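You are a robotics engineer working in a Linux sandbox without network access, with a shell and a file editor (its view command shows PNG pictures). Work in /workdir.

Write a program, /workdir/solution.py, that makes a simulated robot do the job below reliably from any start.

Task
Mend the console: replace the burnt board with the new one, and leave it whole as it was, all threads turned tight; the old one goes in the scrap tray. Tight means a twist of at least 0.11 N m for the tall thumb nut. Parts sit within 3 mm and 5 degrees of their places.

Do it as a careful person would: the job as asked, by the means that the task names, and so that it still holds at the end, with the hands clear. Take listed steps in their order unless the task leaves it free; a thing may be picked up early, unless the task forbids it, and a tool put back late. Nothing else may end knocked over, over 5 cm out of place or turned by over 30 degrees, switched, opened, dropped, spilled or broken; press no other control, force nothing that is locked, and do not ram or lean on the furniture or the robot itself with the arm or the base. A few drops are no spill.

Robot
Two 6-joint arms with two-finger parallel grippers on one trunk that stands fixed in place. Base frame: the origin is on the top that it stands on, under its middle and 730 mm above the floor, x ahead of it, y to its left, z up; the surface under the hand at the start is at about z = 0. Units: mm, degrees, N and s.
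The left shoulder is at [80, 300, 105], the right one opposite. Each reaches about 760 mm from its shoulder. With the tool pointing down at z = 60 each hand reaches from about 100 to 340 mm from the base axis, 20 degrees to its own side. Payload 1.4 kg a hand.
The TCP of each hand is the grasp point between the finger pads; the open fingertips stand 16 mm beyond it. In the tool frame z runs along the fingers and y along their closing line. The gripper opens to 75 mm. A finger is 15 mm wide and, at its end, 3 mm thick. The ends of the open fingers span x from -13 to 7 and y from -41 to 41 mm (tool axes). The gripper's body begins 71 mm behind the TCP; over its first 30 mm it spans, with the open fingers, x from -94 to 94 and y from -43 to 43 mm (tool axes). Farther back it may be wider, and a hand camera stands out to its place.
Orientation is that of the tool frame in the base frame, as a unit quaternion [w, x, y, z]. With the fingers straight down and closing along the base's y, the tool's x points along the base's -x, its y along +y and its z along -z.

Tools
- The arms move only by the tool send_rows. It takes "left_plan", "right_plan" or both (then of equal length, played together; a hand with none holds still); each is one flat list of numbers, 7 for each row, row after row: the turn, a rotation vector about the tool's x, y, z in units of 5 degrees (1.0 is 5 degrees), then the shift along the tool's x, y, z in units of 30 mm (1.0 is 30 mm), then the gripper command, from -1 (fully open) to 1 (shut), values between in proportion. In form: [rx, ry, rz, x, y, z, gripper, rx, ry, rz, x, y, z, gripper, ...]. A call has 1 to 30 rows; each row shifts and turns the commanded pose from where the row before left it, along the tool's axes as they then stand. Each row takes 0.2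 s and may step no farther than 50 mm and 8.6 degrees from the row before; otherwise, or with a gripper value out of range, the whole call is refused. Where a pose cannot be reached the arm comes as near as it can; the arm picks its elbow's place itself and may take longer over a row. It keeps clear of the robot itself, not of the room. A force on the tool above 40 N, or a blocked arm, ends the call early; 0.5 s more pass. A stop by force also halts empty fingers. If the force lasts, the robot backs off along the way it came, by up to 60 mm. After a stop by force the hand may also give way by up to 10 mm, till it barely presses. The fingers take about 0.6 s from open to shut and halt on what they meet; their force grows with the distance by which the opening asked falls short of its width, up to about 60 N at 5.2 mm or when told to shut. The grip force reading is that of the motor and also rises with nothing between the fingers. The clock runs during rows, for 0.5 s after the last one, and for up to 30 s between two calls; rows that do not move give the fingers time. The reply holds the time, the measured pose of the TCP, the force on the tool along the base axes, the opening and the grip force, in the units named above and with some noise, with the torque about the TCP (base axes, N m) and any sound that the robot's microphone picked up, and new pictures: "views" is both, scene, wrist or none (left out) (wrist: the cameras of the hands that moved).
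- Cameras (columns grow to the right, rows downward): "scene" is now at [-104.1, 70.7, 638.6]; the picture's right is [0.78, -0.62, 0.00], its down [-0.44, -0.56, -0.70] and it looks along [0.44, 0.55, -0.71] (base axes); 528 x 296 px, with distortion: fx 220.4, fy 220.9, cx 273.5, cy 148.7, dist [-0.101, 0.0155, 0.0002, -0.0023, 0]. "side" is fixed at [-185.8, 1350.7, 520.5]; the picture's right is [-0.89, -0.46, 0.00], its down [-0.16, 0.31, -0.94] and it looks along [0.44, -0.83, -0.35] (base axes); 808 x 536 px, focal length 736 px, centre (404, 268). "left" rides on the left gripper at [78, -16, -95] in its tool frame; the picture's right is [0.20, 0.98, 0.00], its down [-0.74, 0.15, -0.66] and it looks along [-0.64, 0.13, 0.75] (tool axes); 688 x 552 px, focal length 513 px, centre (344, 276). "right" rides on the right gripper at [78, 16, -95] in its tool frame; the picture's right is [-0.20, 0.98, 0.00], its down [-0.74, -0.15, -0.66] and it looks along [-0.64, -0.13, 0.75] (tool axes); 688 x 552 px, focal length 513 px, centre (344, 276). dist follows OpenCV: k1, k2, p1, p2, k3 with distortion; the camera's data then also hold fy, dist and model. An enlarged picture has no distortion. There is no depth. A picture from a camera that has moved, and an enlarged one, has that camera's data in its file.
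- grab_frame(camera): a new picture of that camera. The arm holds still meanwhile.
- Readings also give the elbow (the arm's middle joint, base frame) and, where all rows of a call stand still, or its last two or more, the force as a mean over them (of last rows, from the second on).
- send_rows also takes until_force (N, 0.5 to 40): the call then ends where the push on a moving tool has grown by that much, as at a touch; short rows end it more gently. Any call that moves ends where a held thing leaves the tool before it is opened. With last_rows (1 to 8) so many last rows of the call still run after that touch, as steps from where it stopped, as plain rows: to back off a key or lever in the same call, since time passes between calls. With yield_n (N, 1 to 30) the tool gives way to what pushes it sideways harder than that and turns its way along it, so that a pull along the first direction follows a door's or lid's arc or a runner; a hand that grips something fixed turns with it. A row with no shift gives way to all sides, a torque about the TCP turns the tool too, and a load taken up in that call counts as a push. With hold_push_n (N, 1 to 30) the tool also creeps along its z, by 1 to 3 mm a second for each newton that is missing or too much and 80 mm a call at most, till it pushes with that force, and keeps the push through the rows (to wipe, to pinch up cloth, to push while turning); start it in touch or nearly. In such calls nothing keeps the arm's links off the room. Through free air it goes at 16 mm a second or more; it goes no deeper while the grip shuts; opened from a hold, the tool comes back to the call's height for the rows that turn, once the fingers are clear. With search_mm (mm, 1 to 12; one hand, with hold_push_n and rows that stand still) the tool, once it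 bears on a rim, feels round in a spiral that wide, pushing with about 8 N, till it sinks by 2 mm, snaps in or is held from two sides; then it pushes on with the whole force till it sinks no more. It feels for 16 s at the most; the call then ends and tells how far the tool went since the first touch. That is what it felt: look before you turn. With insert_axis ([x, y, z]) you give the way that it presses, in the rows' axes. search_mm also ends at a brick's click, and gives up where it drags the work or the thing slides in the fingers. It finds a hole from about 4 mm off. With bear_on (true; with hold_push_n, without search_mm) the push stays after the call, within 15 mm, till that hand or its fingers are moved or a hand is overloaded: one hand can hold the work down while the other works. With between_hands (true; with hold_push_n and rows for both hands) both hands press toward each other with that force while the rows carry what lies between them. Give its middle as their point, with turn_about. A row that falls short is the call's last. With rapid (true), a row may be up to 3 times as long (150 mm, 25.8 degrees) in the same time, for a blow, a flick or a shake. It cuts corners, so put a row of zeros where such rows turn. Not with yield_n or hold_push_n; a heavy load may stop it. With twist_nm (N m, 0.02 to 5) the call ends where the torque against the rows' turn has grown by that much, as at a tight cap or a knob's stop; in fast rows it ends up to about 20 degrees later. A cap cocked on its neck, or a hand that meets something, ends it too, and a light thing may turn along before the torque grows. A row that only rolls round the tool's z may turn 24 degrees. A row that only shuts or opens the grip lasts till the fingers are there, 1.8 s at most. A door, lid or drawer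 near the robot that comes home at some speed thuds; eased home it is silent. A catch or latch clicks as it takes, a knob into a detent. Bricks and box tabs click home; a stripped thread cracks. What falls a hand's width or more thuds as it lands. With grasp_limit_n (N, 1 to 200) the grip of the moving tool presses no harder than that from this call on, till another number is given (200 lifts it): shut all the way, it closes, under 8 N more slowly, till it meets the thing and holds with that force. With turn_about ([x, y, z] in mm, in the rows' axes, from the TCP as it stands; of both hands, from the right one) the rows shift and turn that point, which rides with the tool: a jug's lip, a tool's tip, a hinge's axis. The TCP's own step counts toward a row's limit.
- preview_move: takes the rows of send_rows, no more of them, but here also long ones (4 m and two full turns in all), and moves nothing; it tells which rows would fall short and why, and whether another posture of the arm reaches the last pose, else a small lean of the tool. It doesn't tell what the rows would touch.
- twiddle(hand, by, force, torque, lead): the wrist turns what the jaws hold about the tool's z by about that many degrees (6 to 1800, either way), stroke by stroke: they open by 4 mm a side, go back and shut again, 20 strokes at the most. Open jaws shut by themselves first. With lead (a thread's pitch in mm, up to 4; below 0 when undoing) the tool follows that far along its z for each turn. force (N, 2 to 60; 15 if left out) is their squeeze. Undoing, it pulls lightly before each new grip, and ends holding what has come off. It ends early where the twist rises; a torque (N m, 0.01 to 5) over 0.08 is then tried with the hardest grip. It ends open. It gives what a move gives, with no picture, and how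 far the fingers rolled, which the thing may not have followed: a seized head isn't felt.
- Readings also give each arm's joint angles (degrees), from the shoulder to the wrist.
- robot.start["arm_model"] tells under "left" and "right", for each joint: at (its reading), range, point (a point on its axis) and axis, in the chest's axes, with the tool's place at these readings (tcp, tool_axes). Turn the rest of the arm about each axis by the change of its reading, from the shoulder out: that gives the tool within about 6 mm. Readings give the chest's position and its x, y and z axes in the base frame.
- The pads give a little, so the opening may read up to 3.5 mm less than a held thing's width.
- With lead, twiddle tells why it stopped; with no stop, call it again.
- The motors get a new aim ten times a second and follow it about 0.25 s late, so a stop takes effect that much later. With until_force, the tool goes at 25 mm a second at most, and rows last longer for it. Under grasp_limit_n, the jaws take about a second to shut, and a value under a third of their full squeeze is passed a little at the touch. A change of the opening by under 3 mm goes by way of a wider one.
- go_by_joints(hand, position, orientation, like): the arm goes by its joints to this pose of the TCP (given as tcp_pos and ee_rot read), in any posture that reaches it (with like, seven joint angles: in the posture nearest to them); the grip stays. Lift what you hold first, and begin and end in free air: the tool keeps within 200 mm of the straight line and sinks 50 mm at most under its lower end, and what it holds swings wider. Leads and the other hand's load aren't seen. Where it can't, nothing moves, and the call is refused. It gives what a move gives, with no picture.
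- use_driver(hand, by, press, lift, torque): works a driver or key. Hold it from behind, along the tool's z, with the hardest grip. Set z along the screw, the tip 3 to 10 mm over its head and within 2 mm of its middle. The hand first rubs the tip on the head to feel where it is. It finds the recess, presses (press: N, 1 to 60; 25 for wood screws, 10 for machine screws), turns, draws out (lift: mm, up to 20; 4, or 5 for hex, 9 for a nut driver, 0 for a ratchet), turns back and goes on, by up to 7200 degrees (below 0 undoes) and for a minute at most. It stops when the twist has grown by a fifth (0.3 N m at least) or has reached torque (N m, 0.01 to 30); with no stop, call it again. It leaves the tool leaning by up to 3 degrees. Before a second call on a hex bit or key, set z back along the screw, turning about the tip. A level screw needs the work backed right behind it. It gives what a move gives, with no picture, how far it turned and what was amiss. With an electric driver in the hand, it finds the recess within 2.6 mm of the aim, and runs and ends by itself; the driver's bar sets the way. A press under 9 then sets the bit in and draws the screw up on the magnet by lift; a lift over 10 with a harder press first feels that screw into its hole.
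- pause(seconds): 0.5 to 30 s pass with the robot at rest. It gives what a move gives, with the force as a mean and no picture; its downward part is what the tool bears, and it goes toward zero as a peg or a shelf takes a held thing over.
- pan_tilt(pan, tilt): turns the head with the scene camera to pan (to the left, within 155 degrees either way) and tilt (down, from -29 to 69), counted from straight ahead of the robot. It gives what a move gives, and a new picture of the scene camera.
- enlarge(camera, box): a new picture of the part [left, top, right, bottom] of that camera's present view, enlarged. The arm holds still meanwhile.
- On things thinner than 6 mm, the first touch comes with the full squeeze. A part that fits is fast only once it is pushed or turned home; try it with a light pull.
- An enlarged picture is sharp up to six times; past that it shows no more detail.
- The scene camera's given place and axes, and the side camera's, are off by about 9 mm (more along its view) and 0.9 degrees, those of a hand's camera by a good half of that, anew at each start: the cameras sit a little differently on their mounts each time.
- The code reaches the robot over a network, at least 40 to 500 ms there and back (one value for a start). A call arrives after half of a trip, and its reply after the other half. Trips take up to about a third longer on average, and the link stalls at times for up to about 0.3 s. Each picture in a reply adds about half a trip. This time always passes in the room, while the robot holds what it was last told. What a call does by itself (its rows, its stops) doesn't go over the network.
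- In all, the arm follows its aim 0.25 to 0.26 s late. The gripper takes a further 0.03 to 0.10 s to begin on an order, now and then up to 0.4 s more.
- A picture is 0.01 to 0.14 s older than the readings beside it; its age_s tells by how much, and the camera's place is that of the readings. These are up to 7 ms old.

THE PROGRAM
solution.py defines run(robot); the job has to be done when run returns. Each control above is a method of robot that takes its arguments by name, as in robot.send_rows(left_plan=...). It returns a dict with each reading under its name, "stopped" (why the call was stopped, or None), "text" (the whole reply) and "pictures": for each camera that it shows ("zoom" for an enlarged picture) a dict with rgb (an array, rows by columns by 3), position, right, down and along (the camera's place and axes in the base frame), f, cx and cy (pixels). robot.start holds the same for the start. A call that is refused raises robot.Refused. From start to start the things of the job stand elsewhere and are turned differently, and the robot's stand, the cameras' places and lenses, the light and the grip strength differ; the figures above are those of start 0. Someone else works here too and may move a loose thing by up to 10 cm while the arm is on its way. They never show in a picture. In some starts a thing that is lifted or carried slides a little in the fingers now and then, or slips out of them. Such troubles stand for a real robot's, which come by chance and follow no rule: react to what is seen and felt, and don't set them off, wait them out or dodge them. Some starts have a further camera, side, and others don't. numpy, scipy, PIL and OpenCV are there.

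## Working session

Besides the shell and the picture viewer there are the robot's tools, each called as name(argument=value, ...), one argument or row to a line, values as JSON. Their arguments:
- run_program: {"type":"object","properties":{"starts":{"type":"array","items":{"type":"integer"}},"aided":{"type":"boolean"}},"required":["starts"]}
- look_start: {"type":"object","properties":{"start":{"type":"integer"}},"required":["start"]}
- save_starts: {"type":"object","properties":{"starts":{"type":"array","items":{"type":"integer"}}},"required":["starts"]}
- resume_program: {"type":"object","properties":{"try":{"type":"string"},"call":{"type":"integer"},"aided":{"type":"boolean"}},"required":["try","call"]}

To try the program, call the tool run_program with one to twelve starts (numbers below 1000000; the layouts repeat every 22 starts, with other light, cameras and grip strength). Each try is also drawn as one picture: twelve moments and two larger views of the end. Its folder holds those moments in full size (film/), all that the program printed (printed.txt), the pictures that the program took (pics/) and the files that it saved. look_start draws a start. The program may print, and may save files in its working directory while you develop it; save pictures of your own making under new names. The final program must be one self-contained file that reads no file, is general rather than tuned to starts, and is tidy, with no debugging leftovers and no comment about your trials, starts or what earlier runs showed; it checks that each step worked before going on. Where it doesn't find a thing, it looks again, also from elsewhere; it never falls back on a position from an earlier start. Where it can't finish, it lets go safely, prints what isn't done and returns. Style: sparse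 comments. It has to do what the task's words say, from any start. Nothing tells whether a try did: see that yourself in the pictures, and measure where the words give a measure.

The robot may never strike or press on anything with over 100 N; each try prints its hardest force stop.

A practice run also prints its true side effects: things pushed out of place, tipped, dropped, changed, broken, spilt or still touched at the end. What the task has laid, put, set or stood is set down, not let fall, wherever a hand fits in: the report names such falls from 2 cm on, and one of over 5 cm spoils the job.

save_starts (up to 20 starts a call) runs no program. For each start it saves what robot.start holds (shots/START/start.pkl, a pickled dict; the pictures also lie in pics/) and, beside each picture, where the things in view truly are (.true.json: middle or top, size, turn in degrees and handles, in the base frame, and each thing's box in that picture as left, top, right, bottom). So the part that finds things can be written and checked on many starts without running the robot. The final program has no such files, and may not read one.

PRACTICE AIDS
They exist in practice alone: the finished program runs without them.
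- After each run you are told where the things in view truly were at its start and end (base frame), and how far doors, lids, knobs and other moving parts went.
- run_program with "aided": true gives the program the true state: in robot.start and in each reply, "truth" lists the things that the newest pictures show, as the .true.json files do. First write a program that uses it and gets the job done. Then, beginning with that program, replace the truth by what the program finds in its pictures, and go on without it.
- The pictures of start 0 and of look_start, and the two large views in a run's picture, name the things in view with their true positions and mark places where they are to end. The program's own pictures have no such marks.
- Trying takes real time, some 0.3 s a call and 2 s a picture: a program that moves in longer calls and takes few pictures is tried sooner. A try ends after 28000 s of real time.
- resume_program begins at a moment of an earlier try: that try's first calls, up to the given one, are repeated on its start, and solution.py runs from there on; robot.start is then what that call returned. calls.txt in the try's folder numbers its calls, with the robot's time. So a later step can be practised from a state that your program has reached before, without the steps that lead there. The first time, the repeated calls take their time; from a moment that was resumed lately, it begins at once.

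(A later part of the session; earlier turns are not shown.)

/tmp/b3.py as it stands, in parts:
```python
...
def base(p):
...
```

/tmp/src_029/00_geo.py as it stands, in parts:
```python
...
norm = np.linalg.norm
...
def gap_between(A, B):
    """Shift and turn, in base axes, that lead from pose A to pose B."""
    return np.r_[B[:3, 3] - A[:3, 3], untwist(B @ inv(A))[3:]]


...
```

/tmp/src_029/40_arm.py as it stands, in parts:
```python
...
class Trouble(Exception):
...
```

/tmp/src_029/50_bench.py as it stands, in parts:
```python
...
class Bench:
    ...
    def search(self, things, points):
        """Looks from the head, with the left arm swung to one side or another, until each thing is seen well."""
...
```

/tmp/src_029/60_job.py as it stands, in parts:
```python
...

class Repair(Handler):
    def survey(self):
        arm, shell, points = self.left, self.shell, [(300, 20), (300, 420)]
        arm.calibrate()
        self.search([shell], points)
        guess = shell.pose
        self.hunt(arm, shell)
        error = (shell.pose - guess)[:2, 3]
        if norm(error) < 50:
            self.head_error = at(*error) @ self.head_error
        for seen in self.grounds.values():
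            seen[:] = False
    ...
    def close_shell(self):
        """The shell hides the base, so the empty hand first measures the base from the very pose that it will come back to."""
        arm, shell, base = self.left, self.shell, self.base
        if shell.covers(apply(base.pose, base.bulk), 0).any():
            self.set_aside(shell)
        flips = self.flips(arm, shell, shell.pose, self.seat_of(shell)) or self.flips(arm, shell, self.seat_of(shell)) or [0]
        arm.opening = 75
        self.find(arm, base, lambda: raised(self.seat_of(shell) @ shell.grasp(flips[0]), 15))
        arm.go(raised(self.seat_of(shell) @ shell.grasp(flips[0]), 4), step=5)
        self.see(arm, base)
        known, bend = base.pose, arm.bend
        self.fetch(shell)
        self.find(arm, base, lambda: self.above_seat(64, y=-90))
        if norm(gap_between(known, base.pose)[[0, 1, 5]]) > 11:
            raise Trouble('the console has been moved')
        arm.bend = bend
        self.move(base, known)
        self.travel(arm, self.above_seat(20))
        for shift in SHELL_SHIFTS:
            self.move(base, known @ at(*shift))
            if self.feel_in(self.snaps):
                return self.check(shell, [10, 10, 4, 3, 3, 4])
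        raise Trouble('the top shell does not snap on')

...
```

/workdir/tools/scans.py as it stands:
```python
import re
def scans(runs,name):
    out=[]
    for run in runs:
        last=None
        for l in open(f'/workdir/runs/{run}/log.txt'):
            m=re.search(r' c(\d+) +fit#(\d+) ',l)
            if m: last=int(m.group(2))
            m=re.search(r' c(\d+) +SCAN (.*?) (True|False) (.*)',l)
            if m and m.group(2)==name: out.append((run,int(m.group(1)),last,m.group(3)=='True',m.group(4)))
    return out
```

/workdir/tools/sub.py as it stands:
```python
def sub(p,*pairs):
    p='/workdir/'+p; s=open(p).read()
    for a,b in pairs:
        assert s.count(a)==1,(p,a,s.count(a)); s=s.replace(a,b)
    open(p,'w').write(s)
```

```bash
cd /workdir && cat tools/hooks.py; cat tools/at.py; cat tools/pic.py; cat tools/offline.py
```

```text
# ---- dev hooks
import pickle, sys, os, traceback
np.set_printoptions(precision=1, suppress=True, linewidth=220)
CASES={}; CALLS=[0]; NOW=[0.0]; LOG=[]; SHOT=[0]
def say(*a): print(f'{NOW[0]:6.1f} c{CALLS[0]}',*a,file=open('log.txt','a'))
class Spy:
    def __init__(s,robot): s.__dict__['r']=robot
    def __getattr__(s,k):
        f=getattr(s.r,k)
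        if k in('start','Refused'): return f
        def g(**kw):
            try: r=f(**kw)
            except Exception as e: say('EXC',k,e); raise
            CALLS[0]+=1; NOW[0]=r.get('t',NOW[0])
            if r.get('truth') and r.get('pictures'):
                say('      truth',*[f"{t['name'].split()[-1][:5]}{np.array(t['centre']).round(1).tolist()}{t.get('yaw',0):.0f}" for t in r['truth'] if 'centre' in t and t['name'].split()[-1] in('nut','base','board')])
            odd={a:v for a,v in r.items() if not(a.startswith(('left_','right_','chest','head','left joints','right joints','stopped in')) or a in('t','text','truth','pictures')) and v}
            if odd: say('  !',k,odd)
            return r
        return g
def wrapm(cls,name,show):
    f=getattr(cls,name)
    def g(self,*a,**k):
        r=f(self,*a,**k); show(self,r,*a,**k); return r
    setattr(cls,name,g)
def P(T): return None if T is None else np.r_[T[:3,3],yaw_of(T)]
def TP(T): return np.r_[T[:3,3],yaw_of(T@DOWN),(T@DOWN)[:2,2]*57.3]
_follow=Arm.follow
def follow(self,path,**k):
    r=_follow(self,path,**k); e=gap_between(self.fk(path[-1]),self.reading)
    LOG.append(dict(t=NOW[0],call=CALLS[0],aim=self.aim.copy(),q=self.q.copy(),goal=path[-1],force=self.force,torque=self.torque,gap=self.gap,tool=self.tool,leads=self.leads.copy()))
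    say('    mv',sys._getframe(1).f_code.co_name,len(path),TP(self.tool),'err',e,'F',self.force,'M',self.torque,'gap',self.gap)
    return r
Arm.follow=follow
wrapm(Arm,'grip',lambda s,r,*a,**k:say('   grip',a,s.gap,TP(s.tool)))
wrapm(Arm,'touch',lambda s,r,*a,**k:say('   touch',r))
wrapm(Arm,'calibrate',lambda s,r:say(' mount',untwist(inv(twist(np.array(MOUNTS[s.hand])))@s.mount)))
def draw(view,placed,tag):
    im=(255*(view.rgb/255.)**.7).astype(np.uint8).copy(); shape,pose=placed[0]
    idx,ac,st=visible_edges(view,placed)
    if len(idx):
        px=view.project(apply(pose,shape.points[idx])); o,w=find_edges(view,px,ac,st,3); ok=((abs(o)<1.3)&(w>0)).any(1)
        for p,k in zip(px,ok): cv2.circle(im,tuple(np.round(p*8).astype(int).tolist()),7,(0,255,0) if k else (255,0,255),-1,cv2.LINE_AA,3)
    cv2.putText(im,tag,(5,im.shape[0]-10),0,.7,(255,255,0),2); os.makedirs('fit',exist_ok=True)
    cv2.imwrite(f'fit/{SHOT[0]:03d}.jpg',im[:,:,::-1]); SHOT[0]+=1
JOB=[None]
def nm(shape): return next((t.name for t in JOB[0].things if t.shape is shape),next((f'thumb nut@{a}' for a,l in ((0,'upright'),(77,'on its side'),(180,'on its head')) if nut_shape(l) is shape),'?'))
_locate=locate
def locate(view,placed,spread,reach=0,least=.5,tries=None):
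    pose,share=_locate(view,placed,spread,reach,least,tries)
    if tries and pose is None and getattr(view,'kept',0): return pose,share
    return keep(view,placed,spread,reach,pose,share)
_toppled=Bench.fit_toppled
Bench.fit_toppled=lambda s,view,placed,reach:keep(view,placed,None,reach,*_toppled(s,view,placed,reach))
def keep(view,placed,spread,reach,pose,share):
    n=nm(placed[0][0]); view.kept=1
    say(f'  fit#{SHOT[0]}',n,'NONE' if pose is None else f'{share:.2f} {untwist(inv(placed[0][1])@pose)}')
    os.makedirs('fit',exist_ok=True)
    pickle.dump(dict(jpg=cv2.imencode('.png',view.rgb)[1],f=view.f,centre=view.centre,pose=view.pose,hidden=np.packbits(view.hidden),placed=[(nm(s),p) for s,p in placed],spread=spread,reach=reach,found=pose,share=share,call=CALLS[0]),open(f'fit/{SHOT[0]:03d}.pkl','wb'))
    draw(view,placed if pose is None else along_with(placed,pose),f'{SHOT[0]} c{CALLS[0]} {n} '+('NONE' if pose is None else f'{share:.2f}'))
    return pose,share
def _spot(s,r,view,thing):
    say('  spot',thing.name,P(r[0]),round(r[1],2))
wrapm(Bench,'spot_in',_spot)
wrapm(Bench,'scan',lambda s,r,arm,t:say('  SCAN',t.name,r,f'tilt {tilt_of(t.pose):.0f} dir {leaning_of(t.pose):.0f}',t.middle))
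wrapm(Bench,'see',lambda s,r,arm,thing,*a,**k:say('  see',thing.name,P(thing.pose),f'tilt {tilt_of(thing.pose):.0f}'*bool(thing.askew),None if r is None else round(r,1),'bend',arm.bend[:2]))
wrapm(Bench,'see_held',lambda s,r,arm,*a:say('  HELD off',untwist(inv(s.seat_of(arm.held))@arm.tool@arm.in_hand),'inhand',untwist(inv(arm.in_hand@arm.held.grasp(180*(arm.in_hand[1,1]<0))))))
def _tr(self,*a): Exception.__init__(self,*a); say('TROUBLE',*a,[f.name for f in traceback.extract_stack()[-12:-1] if f.name not in('g','follow','attempt','run')])
Trouble.__init__=_tr
for _n in('hunt','recover','regroup','bring','give_up','search','put_aside','insert','regrip','feel_in'):
    def _pre(n=_n):
        f=getattr(Repair,n)
        def g(self,*a,**k):
            say(' >',n,*[getattr(x,'name',getattr(x,'hand','')) for x in a]); return f(self,*a,**k)
        setattr(Repair,n,g)
    _pre()
wrapm(Bench,'misfit',lambda s,r,arm,t,*a:say('  MISFIT',t.name,r))
wrapm(Bench,'free_spot',lambda s,r,thing,*a:say(' spot for',thing.name,P(r)))
wrapm(Handler,'pinch',lambda s,r,arm,t:say('  PINCH',t.name,r and (TP(t.pose@r.grasp),f'w {r.width:.1f} theta {tilt_of(r.grasp@DOWN):.0f} room {s.clearance(t.pose@r.grasp,t,r.width):.1f}',apply(r.grasp,[0,0,10]))))
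wrapm(Handler,'clear_place',lambda s,r,arm:say('  PLACE',arm.held.name,P(r),f'tilt {tilt_of(r):.0f} lean {tilt_of(r@inv(arm.in_hand)@DOWN):.0f}'))
wrapm(Handler,'clasp',lambda s,r,arm,t,h:h.proper and r or say('  CLASP',t.name,r,h.proper,round(h.width,1)))
DROP=[]; STEPNO=[-1]; RNG=[None]; _travel=Bench.travel
def travel(self,arm,goal):
    if RNG[0] is None: RNG[0]=np.random.default_rng(int(abs(self.robot.start['left_tcp_pos'][0]*1e4+self.robot.start['right_tcp_pos'][1]*10)))
    if not(arm.held and STEPNO[0] in DROP and norm(gap_between(arm.tool,goal)[:2])>40): return _travel(self,arm,goal)
    DROP.remove(STEPNO[0]); play=arm.play
    def spoilt(aims,**k):
        del arm.play; aims=list(aims); n=min(int(RNG[0].uniform(.1,1)*len(aims))+2,30,len(aims)); rows=[]
        for i,aim in enumerate(aims[:n]):
            if i==n-2: arm.opening=min(arm.gap+8,75)
            rows.append(arm.row(arm.aim,aim)); arm.aim=aim
        say('INJECTED drop',arm.held.name,n,len(aims)); arm.note(self.robot.send_rows(**arm.plan(rows),views='none')); arm.go.__self__.opening=0
        arm.play([arm.aim]*3)
    arm.play=spoilt; return _travel(self,arm,goal)
Bench.travel=travel
_steps=Repair.steps
def steps(self):
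    JOB[0]=self; out=[('regroup',self.regroup)] if PATCH else []
    for k,(name,f) in enumerate(_steps(self)):
        def g(k=k,name=name,f=f):
            say('STEP',k,name); STEPNO[0]=k; save(self,k)
            try: f()
            finally: pickle.dump(LOG,open('log.pkl','wb'))
        if FIRST<=k<=LAST: out.append((name,g))
    return out
Repair.steps=steps
def save(job,k):
    arms={a.hand:{x:(v.name if isinstance(v,Thing) else v) for x,v in a.__dict__.items() if x!='robot'} for a in (job.left,job.right)}
    th={t.name:{x:v for x,v in t.__dict__.items() if x in('pose','seated','spot','seat','lost','askew')} for t in job.things}
    rest={x:v for x,v in job.__dict__.items() if not isinstance(v,(Arm,Thing,Spy)) and x!='things'}
    pickle.dump((arms,th,rest,CALLS[0],{x:job.robot.start[x] for x in job.robot.start if x!='truth'}),open(f'state{k}.pkl','wb'))
_run=run
def run(robot):
    global FIRST,LAST,STATE,PATCH
    spy=Spy(robot)
    if CASES and robot.start['t']>1:
        FIRST,LAST,STATE,PATCH=CASES[min(CASES,key=lambda t:abs(t-robot.start['t']))]
    if STATE:
        arms,th,rest,CALLS[0],st=pickle.load(open(STATE,'rb')); spy.__dict__['start']=st; _init=Repair.__init__
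        def init(job,r):
            _init(job,r); job.__dict__.update(rest)
            for t in job.things: t.__dict__.update(th[t.name])
            for a in (job.left,job.right):
                a.__dict__.update(arms[a.hand]); a.held=next((t for t in job.things if t.name==a.held),None)
            exec(PATCH,dict(globals(),job=job,now=robot.start,L=job.left))
        Repair.__init__=init
    try: _run(spy)
    except Exception: say('CRASH',traceback.format_exc()); raise
    say('END')
import sys,re
exec(open('/workdir/tools/dev.py').read())
# at.py cols width run:call ... : the hand's picture of that call
ims=[]
for a in sys.argv[3:]:
    run,c=a.split(':'); run=run.replace('_','_start') if 'start' not in run else run
    ks=[int(m.group(1)) for l in open(f'/workdir/runs/{run}/log.txt') for m in [re.search(rf' c{c} +fit#(\d+) ',l)] if m]
    v,d=case(run,ks[-1]); im=(255*(v.rgb/255.)**.7).astype(np.uint8).copy()
    if d['found'] is not None: im=overlay(v,d['placed'][0][0],d['found'],im=im)
    cv2.putText(im,f'{a} #{ks[-1]}',(5,540),0,.9,(255,255,0),2); ims.append(im)
grid(ims,int(sys.argv[1]),w=int(sys.argv[2]))
import sys,glob,re,cv2,numpy as np
exec(open('/workdir/tools/dev.py').read())
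# pic.py cols width run:call ... : the first picture taken in or after that call
ims=[]
for a in sys.argv[3:]:
    run,c=a.split(':'); run=run.replace('_','_start')
    ks=[(int(m[1]),int(m[2])) for l in open(f'/workdir/runs/{run}/log.txt') for m in [re.search(r' c(\d+) +fit#(\d+) ',l)] if m and int(m[1])>=int(c)]
    v,d=case(run,ks[0][1]); im=(255*(v.rgb/255.)**.7).astype(np.uint8).copy()
    cv2.putText(im,f'{run[-3:]}:{ks[0][0]} #{ks[0][1]}',(5,540),0,.9,(255,255,0),2); ims.append(im)
grid(ims,int(sys.argv[1]),w=int(sys.argv[2]))
exec(open('/workdir/tools/dev.py').read())
import re,time
from scans import scans
class FakeRobot:
    class Refused(Exception): pass
    def preview_move(s,**k): return {'text':''}
def job_at(run,call):
    """The job as it stood at the start of the step in which this call fell"""
    step=[int(m.group(2)) for l in open(f'/workdir/runs/{run}/log.txt') for m in [re.search(r' c(\d+) STEP (\d+)',l)] if m and int(m.group(1))<call][-1]
    arms,th,rest,_,st=pickle.load(open(f'/workdir/runs/{run}/state{step}.pkl','rb')); r=FakeRobot(); r.start=st; job=Repair(r); rest.pop('random',0); job.__dict__.update(rest)
    for t in job.things: t.__dict__.update({k:v for k,v in th[t.name].items() if k not in('angle','lean')})
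    for a in (job.left,job.right): a.__dict__.update(arms[a.hand]); a.held=None
    return job
def stand(job,view):
    L=job.left; L.bend=np.zeros(3); L.reading=view.pose@inv(L.mount); L.look=lambda:view
def rescan(run,c,k,name):
    job=job_at(run,c); v,d=case(run,k); stand(job,v); t=next(t for t in job.things if t.name==name)
    t.pose=level(v.pose@d['placed'][0][1]); t.pose[2,3]=6; t.seated=False; t.lost=t.askew=True
    return job,t,v,job.scan(job.left,t)
```

```bash
cd /workdir && cat > /tmp/t15.py <<'E'
import re,glob,numpy as np
for f in sorted(glob.glob('runs/02[3-9]_start*/log.txt')):
    L=open(f).read().split('\n'); idx=[i for i,l in enumerate(L) if 'STEP 7' in l]
    for i in idx[:3]:
        seen=[];grip=False;known=None;out=[];feel=0
        for l in L[i+1:]:
            if 'STEP' in l: break
            m=re.search(r'see console \[([^\]]*)\]',l)
            if m: seen.append((grip,np.array(m[1].split(),float)))
            if 'grip (0, 200)' in l: grip=True
            if '> feel_in' in l: feel+=1
        a=[p for g,p in seen if not g]; b=[p for g,p in seen if g]
        if a and b: print(f[5:17],'known',a[-1][[0,1,3]],'first',np.round(a[0]-a[-1],1)[[0,1,3]],'held',np.round(b[-1]-a[-1],1)[[0,1,3]],round(np.linalg.norm((b[-1]-a[-1])[[0,1,3]]),1),'feel',feel)
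E
python3 /tmp/t15.py; grep -n "TROUBLE\|STEP\|see console\|MISFIT" runs/029_start179/log.txt | sed -n '/STEP 7/,$p' | cut -c1-150 | head -70
```

```text
025_start122 known [ 306.5  221.4 -101.6] first [ 0.7 -1.  -0.1] held [ 0.8 -1.8  0.4] 2.0 feel 1
025_start123 known [413.1 278.4 -88.9] first [-0.5  0.2 -0.2] held [-0.9  3.6  0. ] 3.7 feel 1
025_start124 known [ 390.5  234.3 -112.5] first [-0.4  1.8  0.2] held [ 1.1  1.5 -0.2] 1.9 feel 1
025_start125 known [427.4 300.5 -84.2] first [-0.1 -0.1  0. ] held [-0.8  3.9 -0.2] 4.0 feel 1
025_start126 known [374.1 211.2 -88.2] first [-0.5 -1.9 -0.3] held [-2.2  1.2 -0.2] 2.5 feel 1
025_start128 known [ 332.2  278.9 -128.1] first [0.5 0.5 0.1] held [-3.3 -1.1  0. ] 3.5 feel 1
025_start129 known [ 401.   252.6 -123.6] first [-0.9  0.9 -0.2] held [-1.5 -1.8 -0.1] 2.3 feel 1
025_start130 known [363.2 229.2 -89.7] first [ 0.  -0.5  0. ] held [-0.2 -4.6 -0.2] 4.6 feel 1
025_start131 known [ 408.5  292.7 -119. ] first [-2.   1.2 -0.1] held [-4.8 -2.5  0.1] 5.4 feel 0
025_start132 known [401.  315.4 -90.2] first [-0.8  0.8 -0.2] held [-2.4  0.7 -0.2] 2.5 feel 2
025_start133 known [ 348.5  294.  -131.6] first [-1.3  1.  -0.1] held [ 1.4 -1.1  0.2] 1.8 feel 1
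027_start148 known [374.5 211.8 -88. ] first [-0.7  0.   0.2] held [ 0.  -0.9  0. ] 0.9 feel 1
027_start151 known [ 401.4  251.4 -124.2] first [0.5 1.6 0.3] held [-0.4  0.   0.1] 0.4 feel 1
027_start155 known [ 350.2  296.1 -131.4] first [1.2 0.  0.1] held [-1.3 -2.3 -0.2] 2.6 feel 1
027_start157 known [355.  224.4 -74.8] first [-1.2 -0.3  0.3] held [  0.9 -10.4   0.3] 10.4 feel 1
028_start158 known [ 282.3  226.7 -121.1] first [0.5 0.  0. ] held [-0.7 -1.4 -0.6] 1.7 feel 1
028_start159 known [ 331.8  244.4 -126.2] first [-1.9  0.6 -0.1] held [ 1.9  4.  -0.2] 4.4 feel 1
028_start160 known [285.  232.4 -76.2] first [-0.6 -0.3  0.1] held [-3.2 -5.4 -0.3] 6.3 feel 1
028_start161 known [333.4 218.1 -86.1] first [-0.6  0.3  0.1] held [0.5 2.1 0.5] 2.2 feel 1
028_start162 known [317.2 243.1 -79.4] first [ 0.1 -0.4  0.2] held [-0.6 -1.4  0.2] 1.5 feel 1
028_start163 known [396.6 326.5 -91.6] first [-1.   0.4  0.1] held [ 0.9 -1.9  0.2] 2.1 feel 1
028_start164 known [332.4 247.8 -54.2] first [ 1.1  0.7 -0.2] held [ 5.3 -2.7  0.2] 6.0 feel 1
028_start165 known [361.  353.2 -72.9] first [-1.5 -0.6  0.4] held [0.8 3.1 0.4] 3.2 feel 1
028_start166 known [ 305.6  221.9 -101.6] first [-1.7  0.7  0.2] held [ 1.6 -1.   0.7] 2.0 feel 1
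028_start167 known [411.7 277.7 -88.7] first [-0.7  0.1  0.1] held [-1.1  1.2  0. ] 1.6 feel 1
028_start168 known [ 390.9  235.7 -112.2] first [-1.   0.2 -0.2] held [ 0.4  0.3 -0.5] 0.7 feel 1
028_start169 known [426.7 302.  -84. ] first [ 0.1 -1.4 -0.2] held [-0.4  2.8 -0.4] 2.9 feel 1
029_start170 known [371.1 208.8 -87. ] first [0.5 0.6 0.1] held [1.2 1.5 0.5] 2.0 feel 1
029_start172 known [ 332.3  279.  -128.5] first [-0.4  0.6 -0.1] held [-2.8 -1.  -0.1] 3.0 feel 1
029_start173 known [ 400.5  250.9 -124.1] first [-1.8  2.5  0. ] held [-3.1 -0.4  0.3] 3.1 feel 1
029_start177 known [ 347.9  294.1 -131.7] first [-1.4  0.9  0. ] held [ 2.1 -0.6  0.4] 2.2 feel 1
029_start179 known [353.9 226.8 -75.1] first [ 1.8 -1.3  0.2] held [  1.6 -14.9  -0.4] 15.0 feel 0
029_start179 known [355.2 226.4 -75.1] first [-0.3 -0.5  0.3] held [  0.7 -14.4  -0.6] 14.4 feel 0
029_start179 known [355.  225.9 -75.2] first [-0.3 -0.5  0.4] held [  0.9 -11.6   0.6] 11.7 feel 0
730:1067.1 c543 STEP 7 put the top shell on
733:1070.2 c545   see console [355.7 225.5   8.3 -74.9]  8.2 bend [-0.3  5.7]
736:1074.1 c547   see console [353.9 226.8   8.5 -75.1]  2.2 bend [-0.3  5.7]
755:1095.1 c561   see console [356.2 214.8   8.8 -74.9]  12.2 bend [-0.2  5.4]
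760:1097.0 c563   see console [355.5 211.9   7.8 -75.5]  3.0 bend [-0.1  5. ]
761:1097.0 c563 TROUBLE the console has been moved ['_run_module_as_main', '_run_code', '<module>', 'close_shell']
779:1113.6 c574 STEP 7 put the top shell on
782:1117.0 c576   see console [354.9 225.9   7.5 -74.8]  14.0 bend [-0.1  5. ]
785:1120.3 c578   see console [355.8 225.7   8.3 -74.8]  0.9 bend [-0.1  5. ]
788:1123.6 c580   see console [355.2 226.4   8.  -75.1]  0.9 bend [-0.1  5. ]
803:1139.5 c590   see console [355.6 214.2   9.  -74.7]  12.1 bend [-0.3  5.1]
808:1141.4 c592   see console [355.9 212.    7.5 -75.7]  2.4 bend [-0.2  5. ]
809:1141.4 c592 TROUBLE the console has been moved ['_run_module_as_main', '_run_code', '<module>', 'close_shell']
827:1158.1 c603 STEP 7 put the top shell on
830:1161.5 c605   see console [354.7 225.4   7.7 -74.8]  13.5 bend [-0.2  5. ]
833:1165.1 c607   see console [355.4 225.6   7.7 -74.8]  0.7 bend [-0.2  5. ]
836:1168.7 c609   see console [355.  225.9   8.8 -75.2]  0.6 bend [-0.2  5. ]
851:1184.6 c619   see console [355.9 214.3   9.2 -74.6]  11.6 bend [-0.1  5. ]
852:1184.6 c619 TROUBLE the console has been moved ['_run_module_as_main', '_run_code', '<module>', 'close_shell']
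869:1199.8 c629 STEP 7 put the top shell on
872:1203.2 c631   see console [355.1 225.    7.2 -74.8]  10.7 bend [-0.1  5. ]
875:1207.2 c633   see console [355.8 225.7   9.2 -75. ]  1.0 bend [-0.1  5. ]
893:1227.4 c646   see console [356.  214.7   8.8 -74.8]  11.0 bend [-0.2  5.1]
894:1227.4 c646 TROUBLE the console has been moved ['_run_module_as_main', '_run_code', '<module>', 'close_shell']
912:1244.1 c657 STEP 7 put the top shell on
915:1247.6 c659   see console [354.5 225.7   7.2 -74.7]  11.2 bend [0.  5.2]
918:1251.8 c661   see console [354.8 226.2   9.  -75. ]  0.7 bend [-0.1  5.4]
935:1270.9 c673   see console [355.9 214.4   8.8 -74.8]  11.9 bend [-0.   5.2]
936:1270.9 c673 TROUBLE the console has been moved ['_run_module_as_main', '_run_code', '<module>', 'close_shell']
953:1286.0 c683 STEP 7 put the top shell on
956:1289.6 c685   see console [354.3 225.7   7.7 -74.8]  11.5 bend [-0.   5.2]
959:1293.4 c687   see console [354.9 225.9   9.1 -74.9]  0.6 bend [0.  5.5]
974:1309.5 c697   see console [355.9 214.7   8.1 -74.9]  11.2 bend [-0.2  5.2]
975:1309.5 c697 TROUBLE the console has been moved ['_run_module_as_main', '_run_code', '<module>', 'close_shell']
```

```bash
cd /workdir && PYTHONPATH=tools python3 - <<'E'
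from sub import sub
sub('src/60_job.py',
("""        if norm(gap_between(known, base.pose)[[0, 1, 5]]) > 11:
            raise Trouble('the console has been moved')
""","""        before, self.parallax = self.parallax, gap_between(known, base.pose)[[0, 1, 5]]
        if norm(self.parallax) > 11 and norm(self.parallax - before) > 5:
            raise Trouble('the console has been moved')
"""),
("""class Repair(Handler):
    def survey""","""class Repair(Handler):
    parallax = np.zeros(3)

    def survey"""))
E
cat tools/story.py; python3 tools/story.py 029_180 0 2000 | fold -w 230 | head -80
```

```text
import re,sys
# story.py run [from_call to_call] : condensed events
run=sys.argv[1].replace('_','_start'); a,b=(int(x) for x in (sys.argv[2:4] or (0,9999))); last=''; n=0
for l in open(f'/workdir/runs/{run}/log.txt'):
    m=re.search(r' c(\d+) +(.*)',l)
    if not m or not a<=int(m[1])<=b: continue
    t=m[2]
    if not re.match(r'STEP|INJ|SCAN|TROUBLE|PINCH|PLACE|CLASP|MISFIT|> (bring|search|give)|spot \w+ ?\w* \[|touch (None|[4-9]|\d\d)',t): continue
    t=re.sub(r"\['.*",'',t); t=re.sub(r'\s+',' ',t).replace('array','').replace('thumb ','').replace('. ',' ')
    t=re.sub(r'SCAN (.*) False.*',r'SCAN \1 no',t); t=re.sub(r'(\d)\.\d',r'\1',t) if not t.startswith('spot') else t
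    if t==last: n+=1; continue
    print(f'(x{n+1})'*(n>0),f'c{m[1]} {t[:110]}',end=' |'); last=t; n=0
print()
 c0 STEP 0 find the parts | c2 > search  | c7 spot top shell [ 283.5 218.4 30 -122 ] 0.83 | c7 spot top shell [ 287.9 227.2 30 -122.3] 0.71 | c9 > search  | c16 spot new board [239.7 -19.1 6 20.6] 0.84 | c16 spot scrap tray [370.7
 230.7 6 55.6] 0.55 | c16 spot scrap tray [224.4 442.6 6 8.6] 0.93 | c18 STEP 1 take the cartridge out | c29 spot for cartridge [ 405 375 6 -122.4] | c29 PLACE cartridge [ 405 375 6 -122] tilt 0 lean 0 | c41 STEP 2 take the top sh
ell off | c50 PLACE top shell [ 420 105 6 -121] tilt 0 lean 0 | c63 STEP 3 undo the nut | c165 PLACE nut [225 90 6 49] tilt 0 lean 0 | c165 INJECTED drop nut 3 14 | c167 TROUBLE the nut has slipped from the fingers  | c171 SCAN nu
t True tilt 0 dir -73 [264 258 38] | c171 STEP 3 undo the nut | c182 PLACE nut [225 90 6 -5] tilt 0 lean 0 | c186 touch 2311520021992547 | c187 PLACE nut [210 45 6 -5] tilt 0 lean 0 | c191 touch 231152002199255 | c192 PLACE nut [2
70 75 6 -24] tilt 0 lean 0 | c197 touch 231152002199255 | c198 TROUBLE there is no clear place for the nut  | c198 PLACE nut [315 0 6 -64] tilt 0 lean 0 | c203 touch 2211520021992553 | c204 PLACE nut [195 120 6 -45] tilt 0 lean 0 
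| c208 touch 2011520021992555 | c209 PLACE nut [345 510 6 -44] tilt 0 lean 0 | c222 STEP 3 undo the nut | c230 PLACE nut [345 510 6 43] tilt 0 lean 1 | c242 STEP 4 put the burnt board in the scrap tray | c256 INJECTED drop burnt b
oard 8 21 | c258 TROUBLE the burnt board has slipped from the fingers  | c262 SCAN burnt board True tilt 1 dir -52 [327 269 13 ] | c262 STEP 4 put the burnt board in the scrap tray | c287 STEP 5 fit the new board | c291 SCAN new b
oard True tilt 0 dir 0 [222 -64 9 ] | c303 INJECTED drop new board 8 29 | c305 TROUBLE the new board has slipped from the fingers  | c309 SCAN new board True tilt 8 dir -91 [266 -26 14] | c309 STEP 5 fit the new board | c338 MISFI
T new board [ 0 -0 0 -0 0 0] | c338 STEP 6 turn the nut tight | c349 INJECTED drop nut 22 24 | c351 TROUBLE the nut has slipped from the fingers  | c355 SCAN nut True tilt 82 dir 118 [315 242 12] | c355 STEP 6 turn the nut tight |
 c355 > bring nut | c356 PINCH nut (([310, 253, 25, -63, -15, 30]), 'w 18 theta 45 room 2', ([-3, -0, 17])) | c364 CLASP nut True False 18 | c366 PLACE nut [315 554 6 125] tilt 3 lean 42 | c372 touch 8996487614421 | c379 SCAN nut 
True tilt 0 dir -106 [321 549 21] | c518 MISFIT nut [ 0 2 0 -0 0 0] | c518 STEP 7 put the top shell on | c522 SCAN top shell True tilt 25 dir -179 [473 95 49] | c522 PINCH top shell None | c522 > bring top shell | c522 PINCH top s
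hell None |(x2) c522 TROUBLE the top shell is out of reach  | c522 STEP 7 put the top shell on | c522 PINCH top shell None | c522 > bring top shell | c522 PINCH top shell None | c522 PINCH top shell (([437, 18, 45, 17, -32, -10]),
 'w 44 theta 15 room 20', ([ 75 , -33, 19])) | c544 PLACE top shell [ 210 -75 6 -148] tilt 0 lean 0 | c586 MISFIT top shell [-1 2 0 0 0 -0] | c586 STEP 8 put the cartridge in | c590 SCAN cartridge no |(x3) c594 > search  | c601 sp
ot cartridge [372.7 451.6 6 143.6] 0.85 | c603 SCAN cartridge no |(x3) c607 > search  | c613 spot cartridge [370.6 448.8 6 114.9] 0.87 | c615 SCAN cartridge no |(x3) c619 TROUBLE the hand does not find the cartridge  | c620 STEP 8
 put the cartridge in | c624 SCAN cartridge no |(x3) c628 > search  | c634 spot cartridge [374.8 453.3 6 105.8] 0.9 | c636 SCAN cartridge no |(x3) c640 > search  | c646 spot cartridge [376.4 454.4 6 119.4] 0.87 | c648 SCAN cartrid
ge no |(x3) c652 TROUBLE the hand does not find the cartridge  | c653 STEP 8 put the cartridge in | c657 SCAN cartridge no |(x3) c661 > search  | c667 spot cartridge [372.7 454.4 6 119.5] 0.86 | c669 SCAN cartridge no |(x3) c673 >
 search  | c679 spot cartridge [370.4 451 6 117.2] 0.86 | c681 SCAN cartridge no |(x3) c685 TROUBLE the hand does not find the cartridge  | c686 STEP 8 put the cartridge in | c690 SCAN cartridge no |(x3) c694 > search  | c700 spot
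 cartridge [378.4 450.6 6 117.9] 0.89 | c702 SCAN cartridge no |(x3) c706 > search  | c712 spot cartridge [373.5 445.5 6 109.1] 0.85 | c714 SCAN cartridge no |(x3) c718 TROUBLE the hand does not find the cartridge  | c719 STEP 8 p
ut the cartridge in | c723 SCAN cartridge no |(x3) c727 > search  | c733 spot cartridge [371.5 447.9 6 106.8] 0.87 | c735 SCAN cartridge no |(x3) c739 > search  | c745 spot cartridge [372.2 454.2 6 112.2] 0.88 | c747 SCAN cartridg
e no |(x3) c751 TROUBLE the hand does not find the cartridge  | c752 STEP 8 put the cartridge in | c756 SCAN cartridge no |(x3) c760 > search  | c766 spot cartridge [373.3 454 6 114.5] 0.86 | c768 SCAN cartridge no |(x3) c772 > se
arch  | c778 spot cartridge [370.3 454.6 6 104.3] 0.84 | c780 SCAN cartridge no |(x3) c784 TROUBLE the hand does not find the cartridge  | c784 > give_up |
```

```bash
cd /workdir && awk '/ c160 /,/ c232 /' runs/029_start180/log.txt | cut -c1-200 | grep -v "fit#.*NONE" | head -130; python3 tools/pic.py 4 420 029_180:168 029_180:171 029_180:173 029_180:178 029_180:184 029_180:189 029_180:211 029_180:222
```

```text
 330.7 c160   fit#25 console 0.83 [ 0.1  0.1  0.1 -0.  -0.1 -0.2]
 330.7 c160   see console [ 279.7  230.     3.4 -120.6]  0.3 bend [ 0.9 -1.5]
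 332.8 c161     mv go 3 [ 265.2  259.4   48.4 -113.3   -0.2   -0.2] err [ 0.4 -0.3 -0.1  0.2 -0.2 -0.1] F [ 0.3 -0.2  0.6] M 0.05 gap 37.8
 334.8 c162    grip (0, 30) 17.9 [ 265.6  259.2   47.6 -113.3   -0.2   -0.2]
 341.6 c163     mv stroke 28 [266.3 258.1  51.1  88.5  -0.6   0.6] err [ 0.6 -1.4  1.  -0.4 -0.6 -2.2] F [ 3.1 -1.7  0.4] M 0.02 gap 17.9
 343.6 c164     mv push 3 [267.9 258.8  58.7  89.8  -0.8   0.4] err [ 1.6  0.7  0.6  0.2 -0.2  1.3] F [-0.2 -0.5 -1.7] M 0.03 gap 17.9
 345.7 c165     mv push 3 [267.7 258.8  65.8  89.8  -0.8   0.4] err [-0.2  0.   0.1 -0.   0.  -0. ] F [ 0.3 -0.9 -1.8] M 0.04 gap 17.9
 345.7 c165  > put_aside left
 345.7 c165  spot for thumb nut [225.   90.    6.   49.8]
 345.7 c165   PLACE thumb nut [225.   90.    6.   49.8] tilt 0 lean 0
 345.7 c165 INJECTED drop thumb nut 3 14
 349.5 c167 TROUBLE the thumb nut has slipped from the fingers ['unscrew', 'put_aside', 'set_down', 'travel', 'travel', 'go', 'spoilt', 'play']
 349.5 c167  > regroup
 349.5 c167  > recover left thumb nut
 351.2 c168     mv go 4 [275.  231.8  99.3  83.3  -1.7   0.5] err [ 1.4 -0.1 -0.3 -0.1 -0.4  0. ] F [-0.7 -0.4 -1.7] M 0.01 gap 0.0
 352.8 c169    grip (60,) 60.1 [273.2 231.7 100.8  83.2  -1.6   0.6]
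 352.8 c169  > hunt left thumb nut
 357.7 c170     mv go 19 [245.1 239.7 136.9 -16.9  -0.1   0.1] err [-0.2 -1.1  1.9 -0.  -0.1  0.8] F [-1.9  0.5 -0.8] M 0.03 gap 74.9
 357.7 c171   fit#26 thumb nut@0 0.61 [25.1 10.5 17.8  0.   0.   0.6]
 357.7 c171   fit#27 thumb nut@0 0.74 [24.6 13.5 -6.9 -0.  -0.  -0.1]
 357.7 c171   fit#28 console 0.70 [ 1.4  1.8  2.1  0.3 -0.2 -0.5]
 357.7 c171   see console [ 280.3  228.6    5.4 -121.1]  1.6 bend [ 1.2 -1.3]
 357.7 c171   fit#29 thumb nut@0 0.68 [ 0.2 -1.2 -2.1 -0.   0.   1. ]
 357.7 c171   see thumb nut [264.4 258.3  27.1  84.2] tilt 0 1.3 bend [ 1.2 -1.3]
 357.7 c171   SCAN thumb nut True tilt 0 dir -73 [264.4 258.3  38.1]
 357.7 c171 STEP 3 undo the thumb nut
 362.3 c172     mv go 4 [265.3 258.6  94.1  -6.2   0.2  -0.5] err [ 0.8  0.4 -0.3  0.2  0.1 -0.4] F [-0.2  0.1  1.7] M -0.03 gap 51.1
 362.3 c173   fit#30 thumb nut@0 0.66 [ 1.   0.7 -1.   0.   0.   0.6]
 362.3 c173   see thumb nut [263.8 259.4  26.1  84.8] tilt 0 1.3 bend [ 1.2 -1.3]
 364.9 c174     mv go 4 [262.9 258.6  68.4  -5.    0.3  -0.4] err [-0.9 -0.7  1.   0.1  0.2  0.1] F [-0.1 -0.3  1.6] M -0.05 gap 32.0
 364.9 c175   fit#31 thumb nut@0 0.58 [-0.8 -0.1 -0.5  0.   0.  -0.4]
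 364.9 c175   see thumb nut [263.8 258.7  25.6  84.4] tilt 0 0.8 bend [ 1.2 -1.3]
 367.5 c176     mv go 5 [265.9 259.4  50.9  -5.5  -0.1  -0.3] err [ 2.1  0.9 -0.  -0.  -0.2  0.1] F [-0.6 -0.3  2.2] M 0.02 gap 32.0
 368.8 c177     mv settle 1 [262.8 259.1  49.4  -5.6   0.2  -0.4] err [-1.   0.6 -1.5  0.1  0.1 -0. ] F [ 2.8 -0.2  0.4] M -0.02 gap 32.0
 370.6 c178    grip (0, 30) 17.9 [261.6 257.8  49.6  -5.4   0.7   0. ]
 372.0 c179     mv go 3 [261.4 257.9  50.1  -5.4   0.7   0.2] err [-0.2  0.1 -7.5 -0.1  0.   0. ] F [ -1.3  -0.5 -10.3] M 0.01 gap 17.9
 373.6 c180     mv go 4 [262.8 257.   54.4  -5.2   0.7   0. ] err [  1.2  -0.8 -11.2   0.    0.    0.2] F [ -0.8  -0.2 -11.5] M -0.01 gap 17.9
 375.4 c181     mv go 5 [263.8 259.5  58.9  -5.5   0.7  -0.4] err [  2.2   1.7 -14.7   0.5  -0.   -0.1] F [ -0.1  -2.  -14. ] M 0.06 gap 17.9
 376.6 c182     mv go 1 [263.2 258.7  59.6  -5.6   0.8  -0.6] err [ 1.6  0.9 -2.   0.6  0.1 -0.2] F [ 1.   1.  -9.1] M -0.04 gap 17.9
 376.6 c182  > put_aside left
 376.6 c182  spot for thumb nut [225.   90.    6.   -5.6]
 376.6 c182   PLACE thumb nut [225.   90.    6.   -5.6] tilt 0 lean 0
 380.4 c183     mv go 14 [203.6 112.5  52.9  -6.6   4.5  -4.4] err [-20.3  22.4   6.5   4.3   4.5  -1.2] F [0.4 3.8 7.7] M -0.06 gap 18.3
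 380.4 c184   HELD off [157.3   0.3   3.9  -1.9   7.  106.8] inhand [1.1 0.  1.5 0.  0.1 0. ]
 384.9 c185     mv go 7 [203.9 111.5  52.9  -6.4   4.8  -4.5] err [-20.   21.4   9.4   4.5   4.7  -1.1] F [-3.7  8.4  4.8] M 0.03 gap 18.3
 386.4 c186     mv touch 1 [204.2 111.8  52.9  -6.3   4.6  -4.7] err [-19.7  21.7   3.    4.7   4.6  -1. ] F [-4.4  8.1  3.9] M -0.02 gap 18.3
 386.4 c186    touch 23.111520021992547
 388.3 c187     mv go 5 [211.5 101.   60.   -5.1   3.1  -2.8] err [-12.4  10.9 -12.5   2.8   2.9   0.4] F [ -3.1   3.3 -10.9] M 0.0 gap 17.9
 388.3 c187  spot for thumb nut [210.   45.    6.   -5.1]
 388.3 c187   PLACE thumb nut [210.   45.    6.   -5.1] tilt 0 lean 0
 390.5 c188     mv go 6 [194.1  62.8  53.9  -5.7   3.5  -4.4] err [-14.8  17.7   7.5   4.4   3.4  -0.8] F [ 0.3  2.1 10.5] M -0.03 gap 18.3
 390.5 c189   HELD off [206.5  11.9   4.9  -0.8   6.4 107.7] inhand [1.1 0.  1.5 0.  0.1 0. ]
 394.7 c190     mv go 6 [195.1  63.3  53.4  -4.9   3.6  -4. ] err [-13.8  18.2   9.9   4.1   3.5  -0. ] F [ 0.2  1.9 13.4] M -0.03 gap 18.3
 396.4 c191     mv touch 1 [194.2  62.5  53.6  -5.    3.6  -3.9] err [-14.7  17.4   3.2   3.9   3.5  -0.2] F [-3.8  6.6  4.2] M -0.01 gap 18.3
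 396.4 c191    touch 23.81152002199255
 398.1 c192     mv go 4 [200.6  50.   61.8  -4.5   2.   -1.7] err [ -8.3   4.9 -10.7   1.7   1.9   0.5] F [-3.1  2.3 -9.6] M 0.02 gap 17.9
 398.1 c192  spot for thumb nut [270.   75.    6.  -24.6]
 398.1 c192   PLACE thumb nut [270.   75.    6.  -24.6] tilt 0 lean 0
 400.5 c193     mv go 7 [253.7  81.6  53.8 -23.7   3.8  -1.8] err [-15.3   6.2   7.4   1.8   3.7   0.8] F [-1.1 -2.4  9.8] M 0.07 gap 17.9
 400.5 c194   HELD off [166.7  59.3   4.8  -3.1   3.3  89.9] inhand [1.1 0.  1.5 0.  0.1 0. ]
 404.7 c195     mv go 4 [253.8  81.8  53.3 -24.1   3.9  -1.5] err [-15.2   6.4   9.8   1.5   3.8   0.4] F [-2.3 -2.2 13.1] M 0.05 gap 17.9
 406.3 c196     mv touch 1 [254.2  81.7  54.3 -24.3   3.7  -1.2] err [-14.8   6.3   4.    1.2   3.6   0.3] F [-4.2 -1.2 -0.7] M 0.01 gap 17.9
 407.9 c197     mv touch 1 [254.1  81.8  53.2 -24.4   3.8  -1.4] err [-14.9   6.4   5.9   1.4   3.7   0.1] F [-2.1 -2.9 10.5] M 0.02 gap 17.9
 407.9 c197    touch 23.41152002199255
 409.5 c198     mv go 4 [261.9  88.   59.5 -24.7   2.2  -2.6] err [ -7.1  12.6 -13.    2.5   2.1  -0.2] F [ -3.8   2.8 -10.8] M 0.01 gap 17.9
 409.5 c198 TROUBLE there is no clear place for the thumb nut ['_run_module_as_main', '_run_code', '<module>', 'unscrew', 'set_aside', 'put_aside']
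 409.5 c198  > regroup
 409.5 c198  > put_aside left
 409.5 c198  spot for thumb nut [315.    0.    6.  -64.7]
 409.5 c198   PLACE thumb nut [315.    0.    6.  -64.7] tilt 0 lean 0
 412.4 c199     mv go 9 [302.7   5.4  53.2 -63.9   1.9  -1.3] err [-11.8   4.4   6.8   1.3   1.8   0.7] F [-0.3 -2.4  8.9] M 0.07 gap 17.9
 412.4 c200   HELD off [217.5 135.3   4.2  -1.9   1.3  49.7] inhand [1.1 0.  1.5 0.  0.1 0. ]
 416.6 c201     mv go 4 [303.4   5.8  52.6 -64.3   1.8  -1.2] err [-11.1   4.8   9.1   1.1   1.8   0.3] F [-3.2 -3.7 11.1] M 0.04 gap 17.9
 418.2 c202     mv touch 1 [303.9   5.8  52.9 -64.8   2.1  -1.4] err [-10.6   4.8   3.3   1.3   2.1  -0.2] F [-7.8  3.5  2.1] M 0.02 gap 17.9
 419.8 c203     mv touch 1 [303.8   5.9  52.6 -64.9   2.1  -1.4] err [-10.7   4.9   6.    1.3   2.1  -0.3] F [-3.7 -2.5  9. ] M -0.02 gap 17.9
 419.8 c203    touch 22.811520021992553
 421.2 c204     mv go 3 [304.2   6.8  54.6 -65.2   3.   -2.5] err [-10.3   5.8 -17.9   2.4   3.   -0.5] F [-6.7  4.3 -7. ] M 0.0 gap 17.9
 421.2 c204  spot for thumb nut [195.  120.    6.  -45.2]
 421.2 c204   PLACE thumb nut [195.  120.    6.  -45.2] tilt 0 lean 0
 424.7 c205     mv go 12 [241.7  71.6  51.5 -45.7 -10.1  10.8] err [ 47.4 -49.2   5.1 -11.1 -10.3  -0.3] F [ 6.4 -8.   6.2] M -0.08 gap 17.9
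 424.7 c206   HELD off [183.6  59.6   3.6   8.6 -13.5  67.4] inhand [1.1 0.  1.5 0.  0.1 0. ]
 431.5 c207     mv go 14 [239.8  71.   50.8 -45.5 -10.3  11.5] err [ 45.5 -49.8   7.3 -11.8 -10.5  -0.1] F [ 7.1 -6.7  7.1] M -0.04 gap 17.9
 433.1 c208     mv touch 1 [239.3  70.9  50.7 -45.2 -10.3  11.4] err [ 45.  -49.9   2.9 -11.7 -10.6   0.1] F [ 5.9 -5.8  6. ] M -0.06 gap 17.9
 433.1 c208    touch 20.911520021992555
 436.4 c209     mv go 9 [226.8  78.6  60.4 -44.7  -7.1   9.4] err [ 32.5 -42.2 -12.1  -9.6  -7.2   0.6] F [  6.   -7.4 -13.8] M -0.01 gap 17.9
 436.4 c209  spot for thumb nut [345.  510.    6.  -44.7]
 436.4 c209   PLACE thumb nut [345.  510.    6.  -44.7] tilt 0 lean 0
 445.1 c211     mv go 33 [341.9 517.1  47.4 -44.3   0.4  -0.8] err [-2.3  6.4  1.   0.7  0.3  0.4] F [-2.1 -1.7 -1. ] M 0.05 gap 17.9
 445.1 c212   fit#62 thumb nut 0.64 [-1.5  0.  -6.2  0.   0.  -0. ]
 445.1 c212   fit#66 thumb nut 0.64 [-1.5  0.  -6.2  0.   0.  -0. ]
 445.1 c212   HELD off [-268.   -34.5   -7.8   -0.2    0.8   69.3] inhand [-0.4 -0.  -4.6  0.   0.1 -0. ]
 448.7 c213     mv go 2 [342.9 510.6  48.1 -44.9   0.4  -0.3] err [-2.4  0.9  1.1  0.2  0.3 -0.3] F [ 2.3  1.5 -0.2] M -0.03 gap 17.9
 450.4 c214     mv touch 1 [346.2 510.   44.9 -44.7  -0.   -0.4] err [ 0.9  0.3 -0.2  0.3 -0.1 -0. ] F [0.1 0.3 1.2] M -0.01 gap 17.9
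 452.0 c215     mv touch 1 [345.8 510.7  41.4 -44.7   0.    0.1] err [ 0.5  1.  -0.7 -0.2 -0.1 -0. ] F [ 0.1 -0.2  0.8] M -0.01 gap 17.9
 453.6 c216     mv touch 1 [345.2 508.6  39.2 -44.7   0.2   0. ] err [-0.1 -1.1  0.1 -0.1  0.2 -0. ] F [2.4 1.7 0.2] M -0.04 gap 17.9
 455.2 c217     mv touch 1 [344.6 510.1  38.4 -44.4   0.2   0. ] err [-0.7  0.4  2.3 -0.1  0.2  0.2] F [ 0.7 -0.   4.1] M -0.01 gap 17.9
 456.8 c218     mv touch 1 [345.2 509.   38.2 -44.7   0.3  -0.1] err [-0.1 -0.7  5.1  0.1  0.2 -0. ] F [-0.7 -0.7  5.3] M -0.02 gap 17.9
 456.8 c218    touch 2.236906459145402
 459.4 c220    grip (34.9,) 34.7 [345.3 508.6  38.9 -44.6   0.3  -0.1]
 461.3 c221     mv go 5 [347.2 509.9  75.2 -44.6  -0.1  -0.3] err [ 1.9  1.3  2.3  0.2 -0.4  0. ] F [-0.2 -0.5 -2.6] M -0.01 gap 34.7
 461.3 c222   fit#68 thumb nut@0 0.80 [ 0.1  0.2 -1.2  0.   0.  -0.7]
 461.3 c222   see thumb nut [345.  509.4   7.  -45.4]  0.3 bend [ 1.2 -1.3]
 461.3 c222 STEP 3 undo the thumb nut
 466.2 c223     mv go 17 [342.4 507.5  74.6  44.    1.1   0.8] err [-2.6 -1.9  0.3 -0.8  1.1 -0.7] F [0.  1.1 0.6] M -0.05 gap 49.9
 466.2 c224   fit#69 thumb nut@0 0.72 [ 1.4 -4.5  1.4 -0.   0.  -0.7]
 466.2 c224   see thumb nut [342.8 505.3   8.5 -46. ]  4.7 bend [ 1.2 -1.3]
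 468.7 c225     mv go 4 [342.3 504.2  48.5  44.3   0.2   0.2] err [-0.5 -1.1 -1.3 -0.2  0.2  0.3] F [3.2 1.6 0.7] M -0.01 gap 32.0
 468.7 c226   fit#70 thumb nut@0 0.89 [ 2.8  2.8 -0.6  0.   0.  -1. ]
 468.7 c226   see thumb nut [346.7 505.2   7.9 -47.1]  4.0 bend [ 1.2 -1.3]
 470.9 c227     mv go 4 [346.9 505.1  34.3  43.2  -0.4  -0.4] err [ 0.2 -0.1  1.1  0.4 -0.4  0.3] F [-0.1 -0.1  2. ] M 0.04 gap 32.0
 472.6 c228    grip (0, 30) 17.9 [347.2 505.3  33.2  42.9  -0.5  -0.4]
 473.9 c229     mv go 2 [349.3 506.4  40.8  42.7  -0.8  -0.6] err [ 2.1  1.1 -0.4  0.2 -0.3 -0.2] F [-0.5  0.  -1.4] M 0.04 gap 17.9
 475.1 c230     mv go 1 [347.5 506.2  45.6  43.1  -0.6  -0.6] err [ 0.3  0.9  0.4  0.1 -0.1  0.1] F [-0.1  0.5 -2.1] M -0.06 gap 17.9
 475.1 c230  > put_aside left
 475.1 c230  spot for thumb nut [345.  510.    6.   43.1]
 475.1 c230   PLACE thumb nut [345.  510.    6.   43.1] tilt 0 lean 1
 476.4 c231     mv go 1 [346.3 508.6  48.7  43.1  -0.6  -0.6] err [ 1.2 -1.5 -0.4  0.2 -0.1  0. ] F [-1.3 -1.9 -2.4] M 0.05 gap 17.9
 476.4 c232   fit#71 thumb nut 0.95 [ 0.4  0.   0.   0.1 -0.1 -0.1]
```

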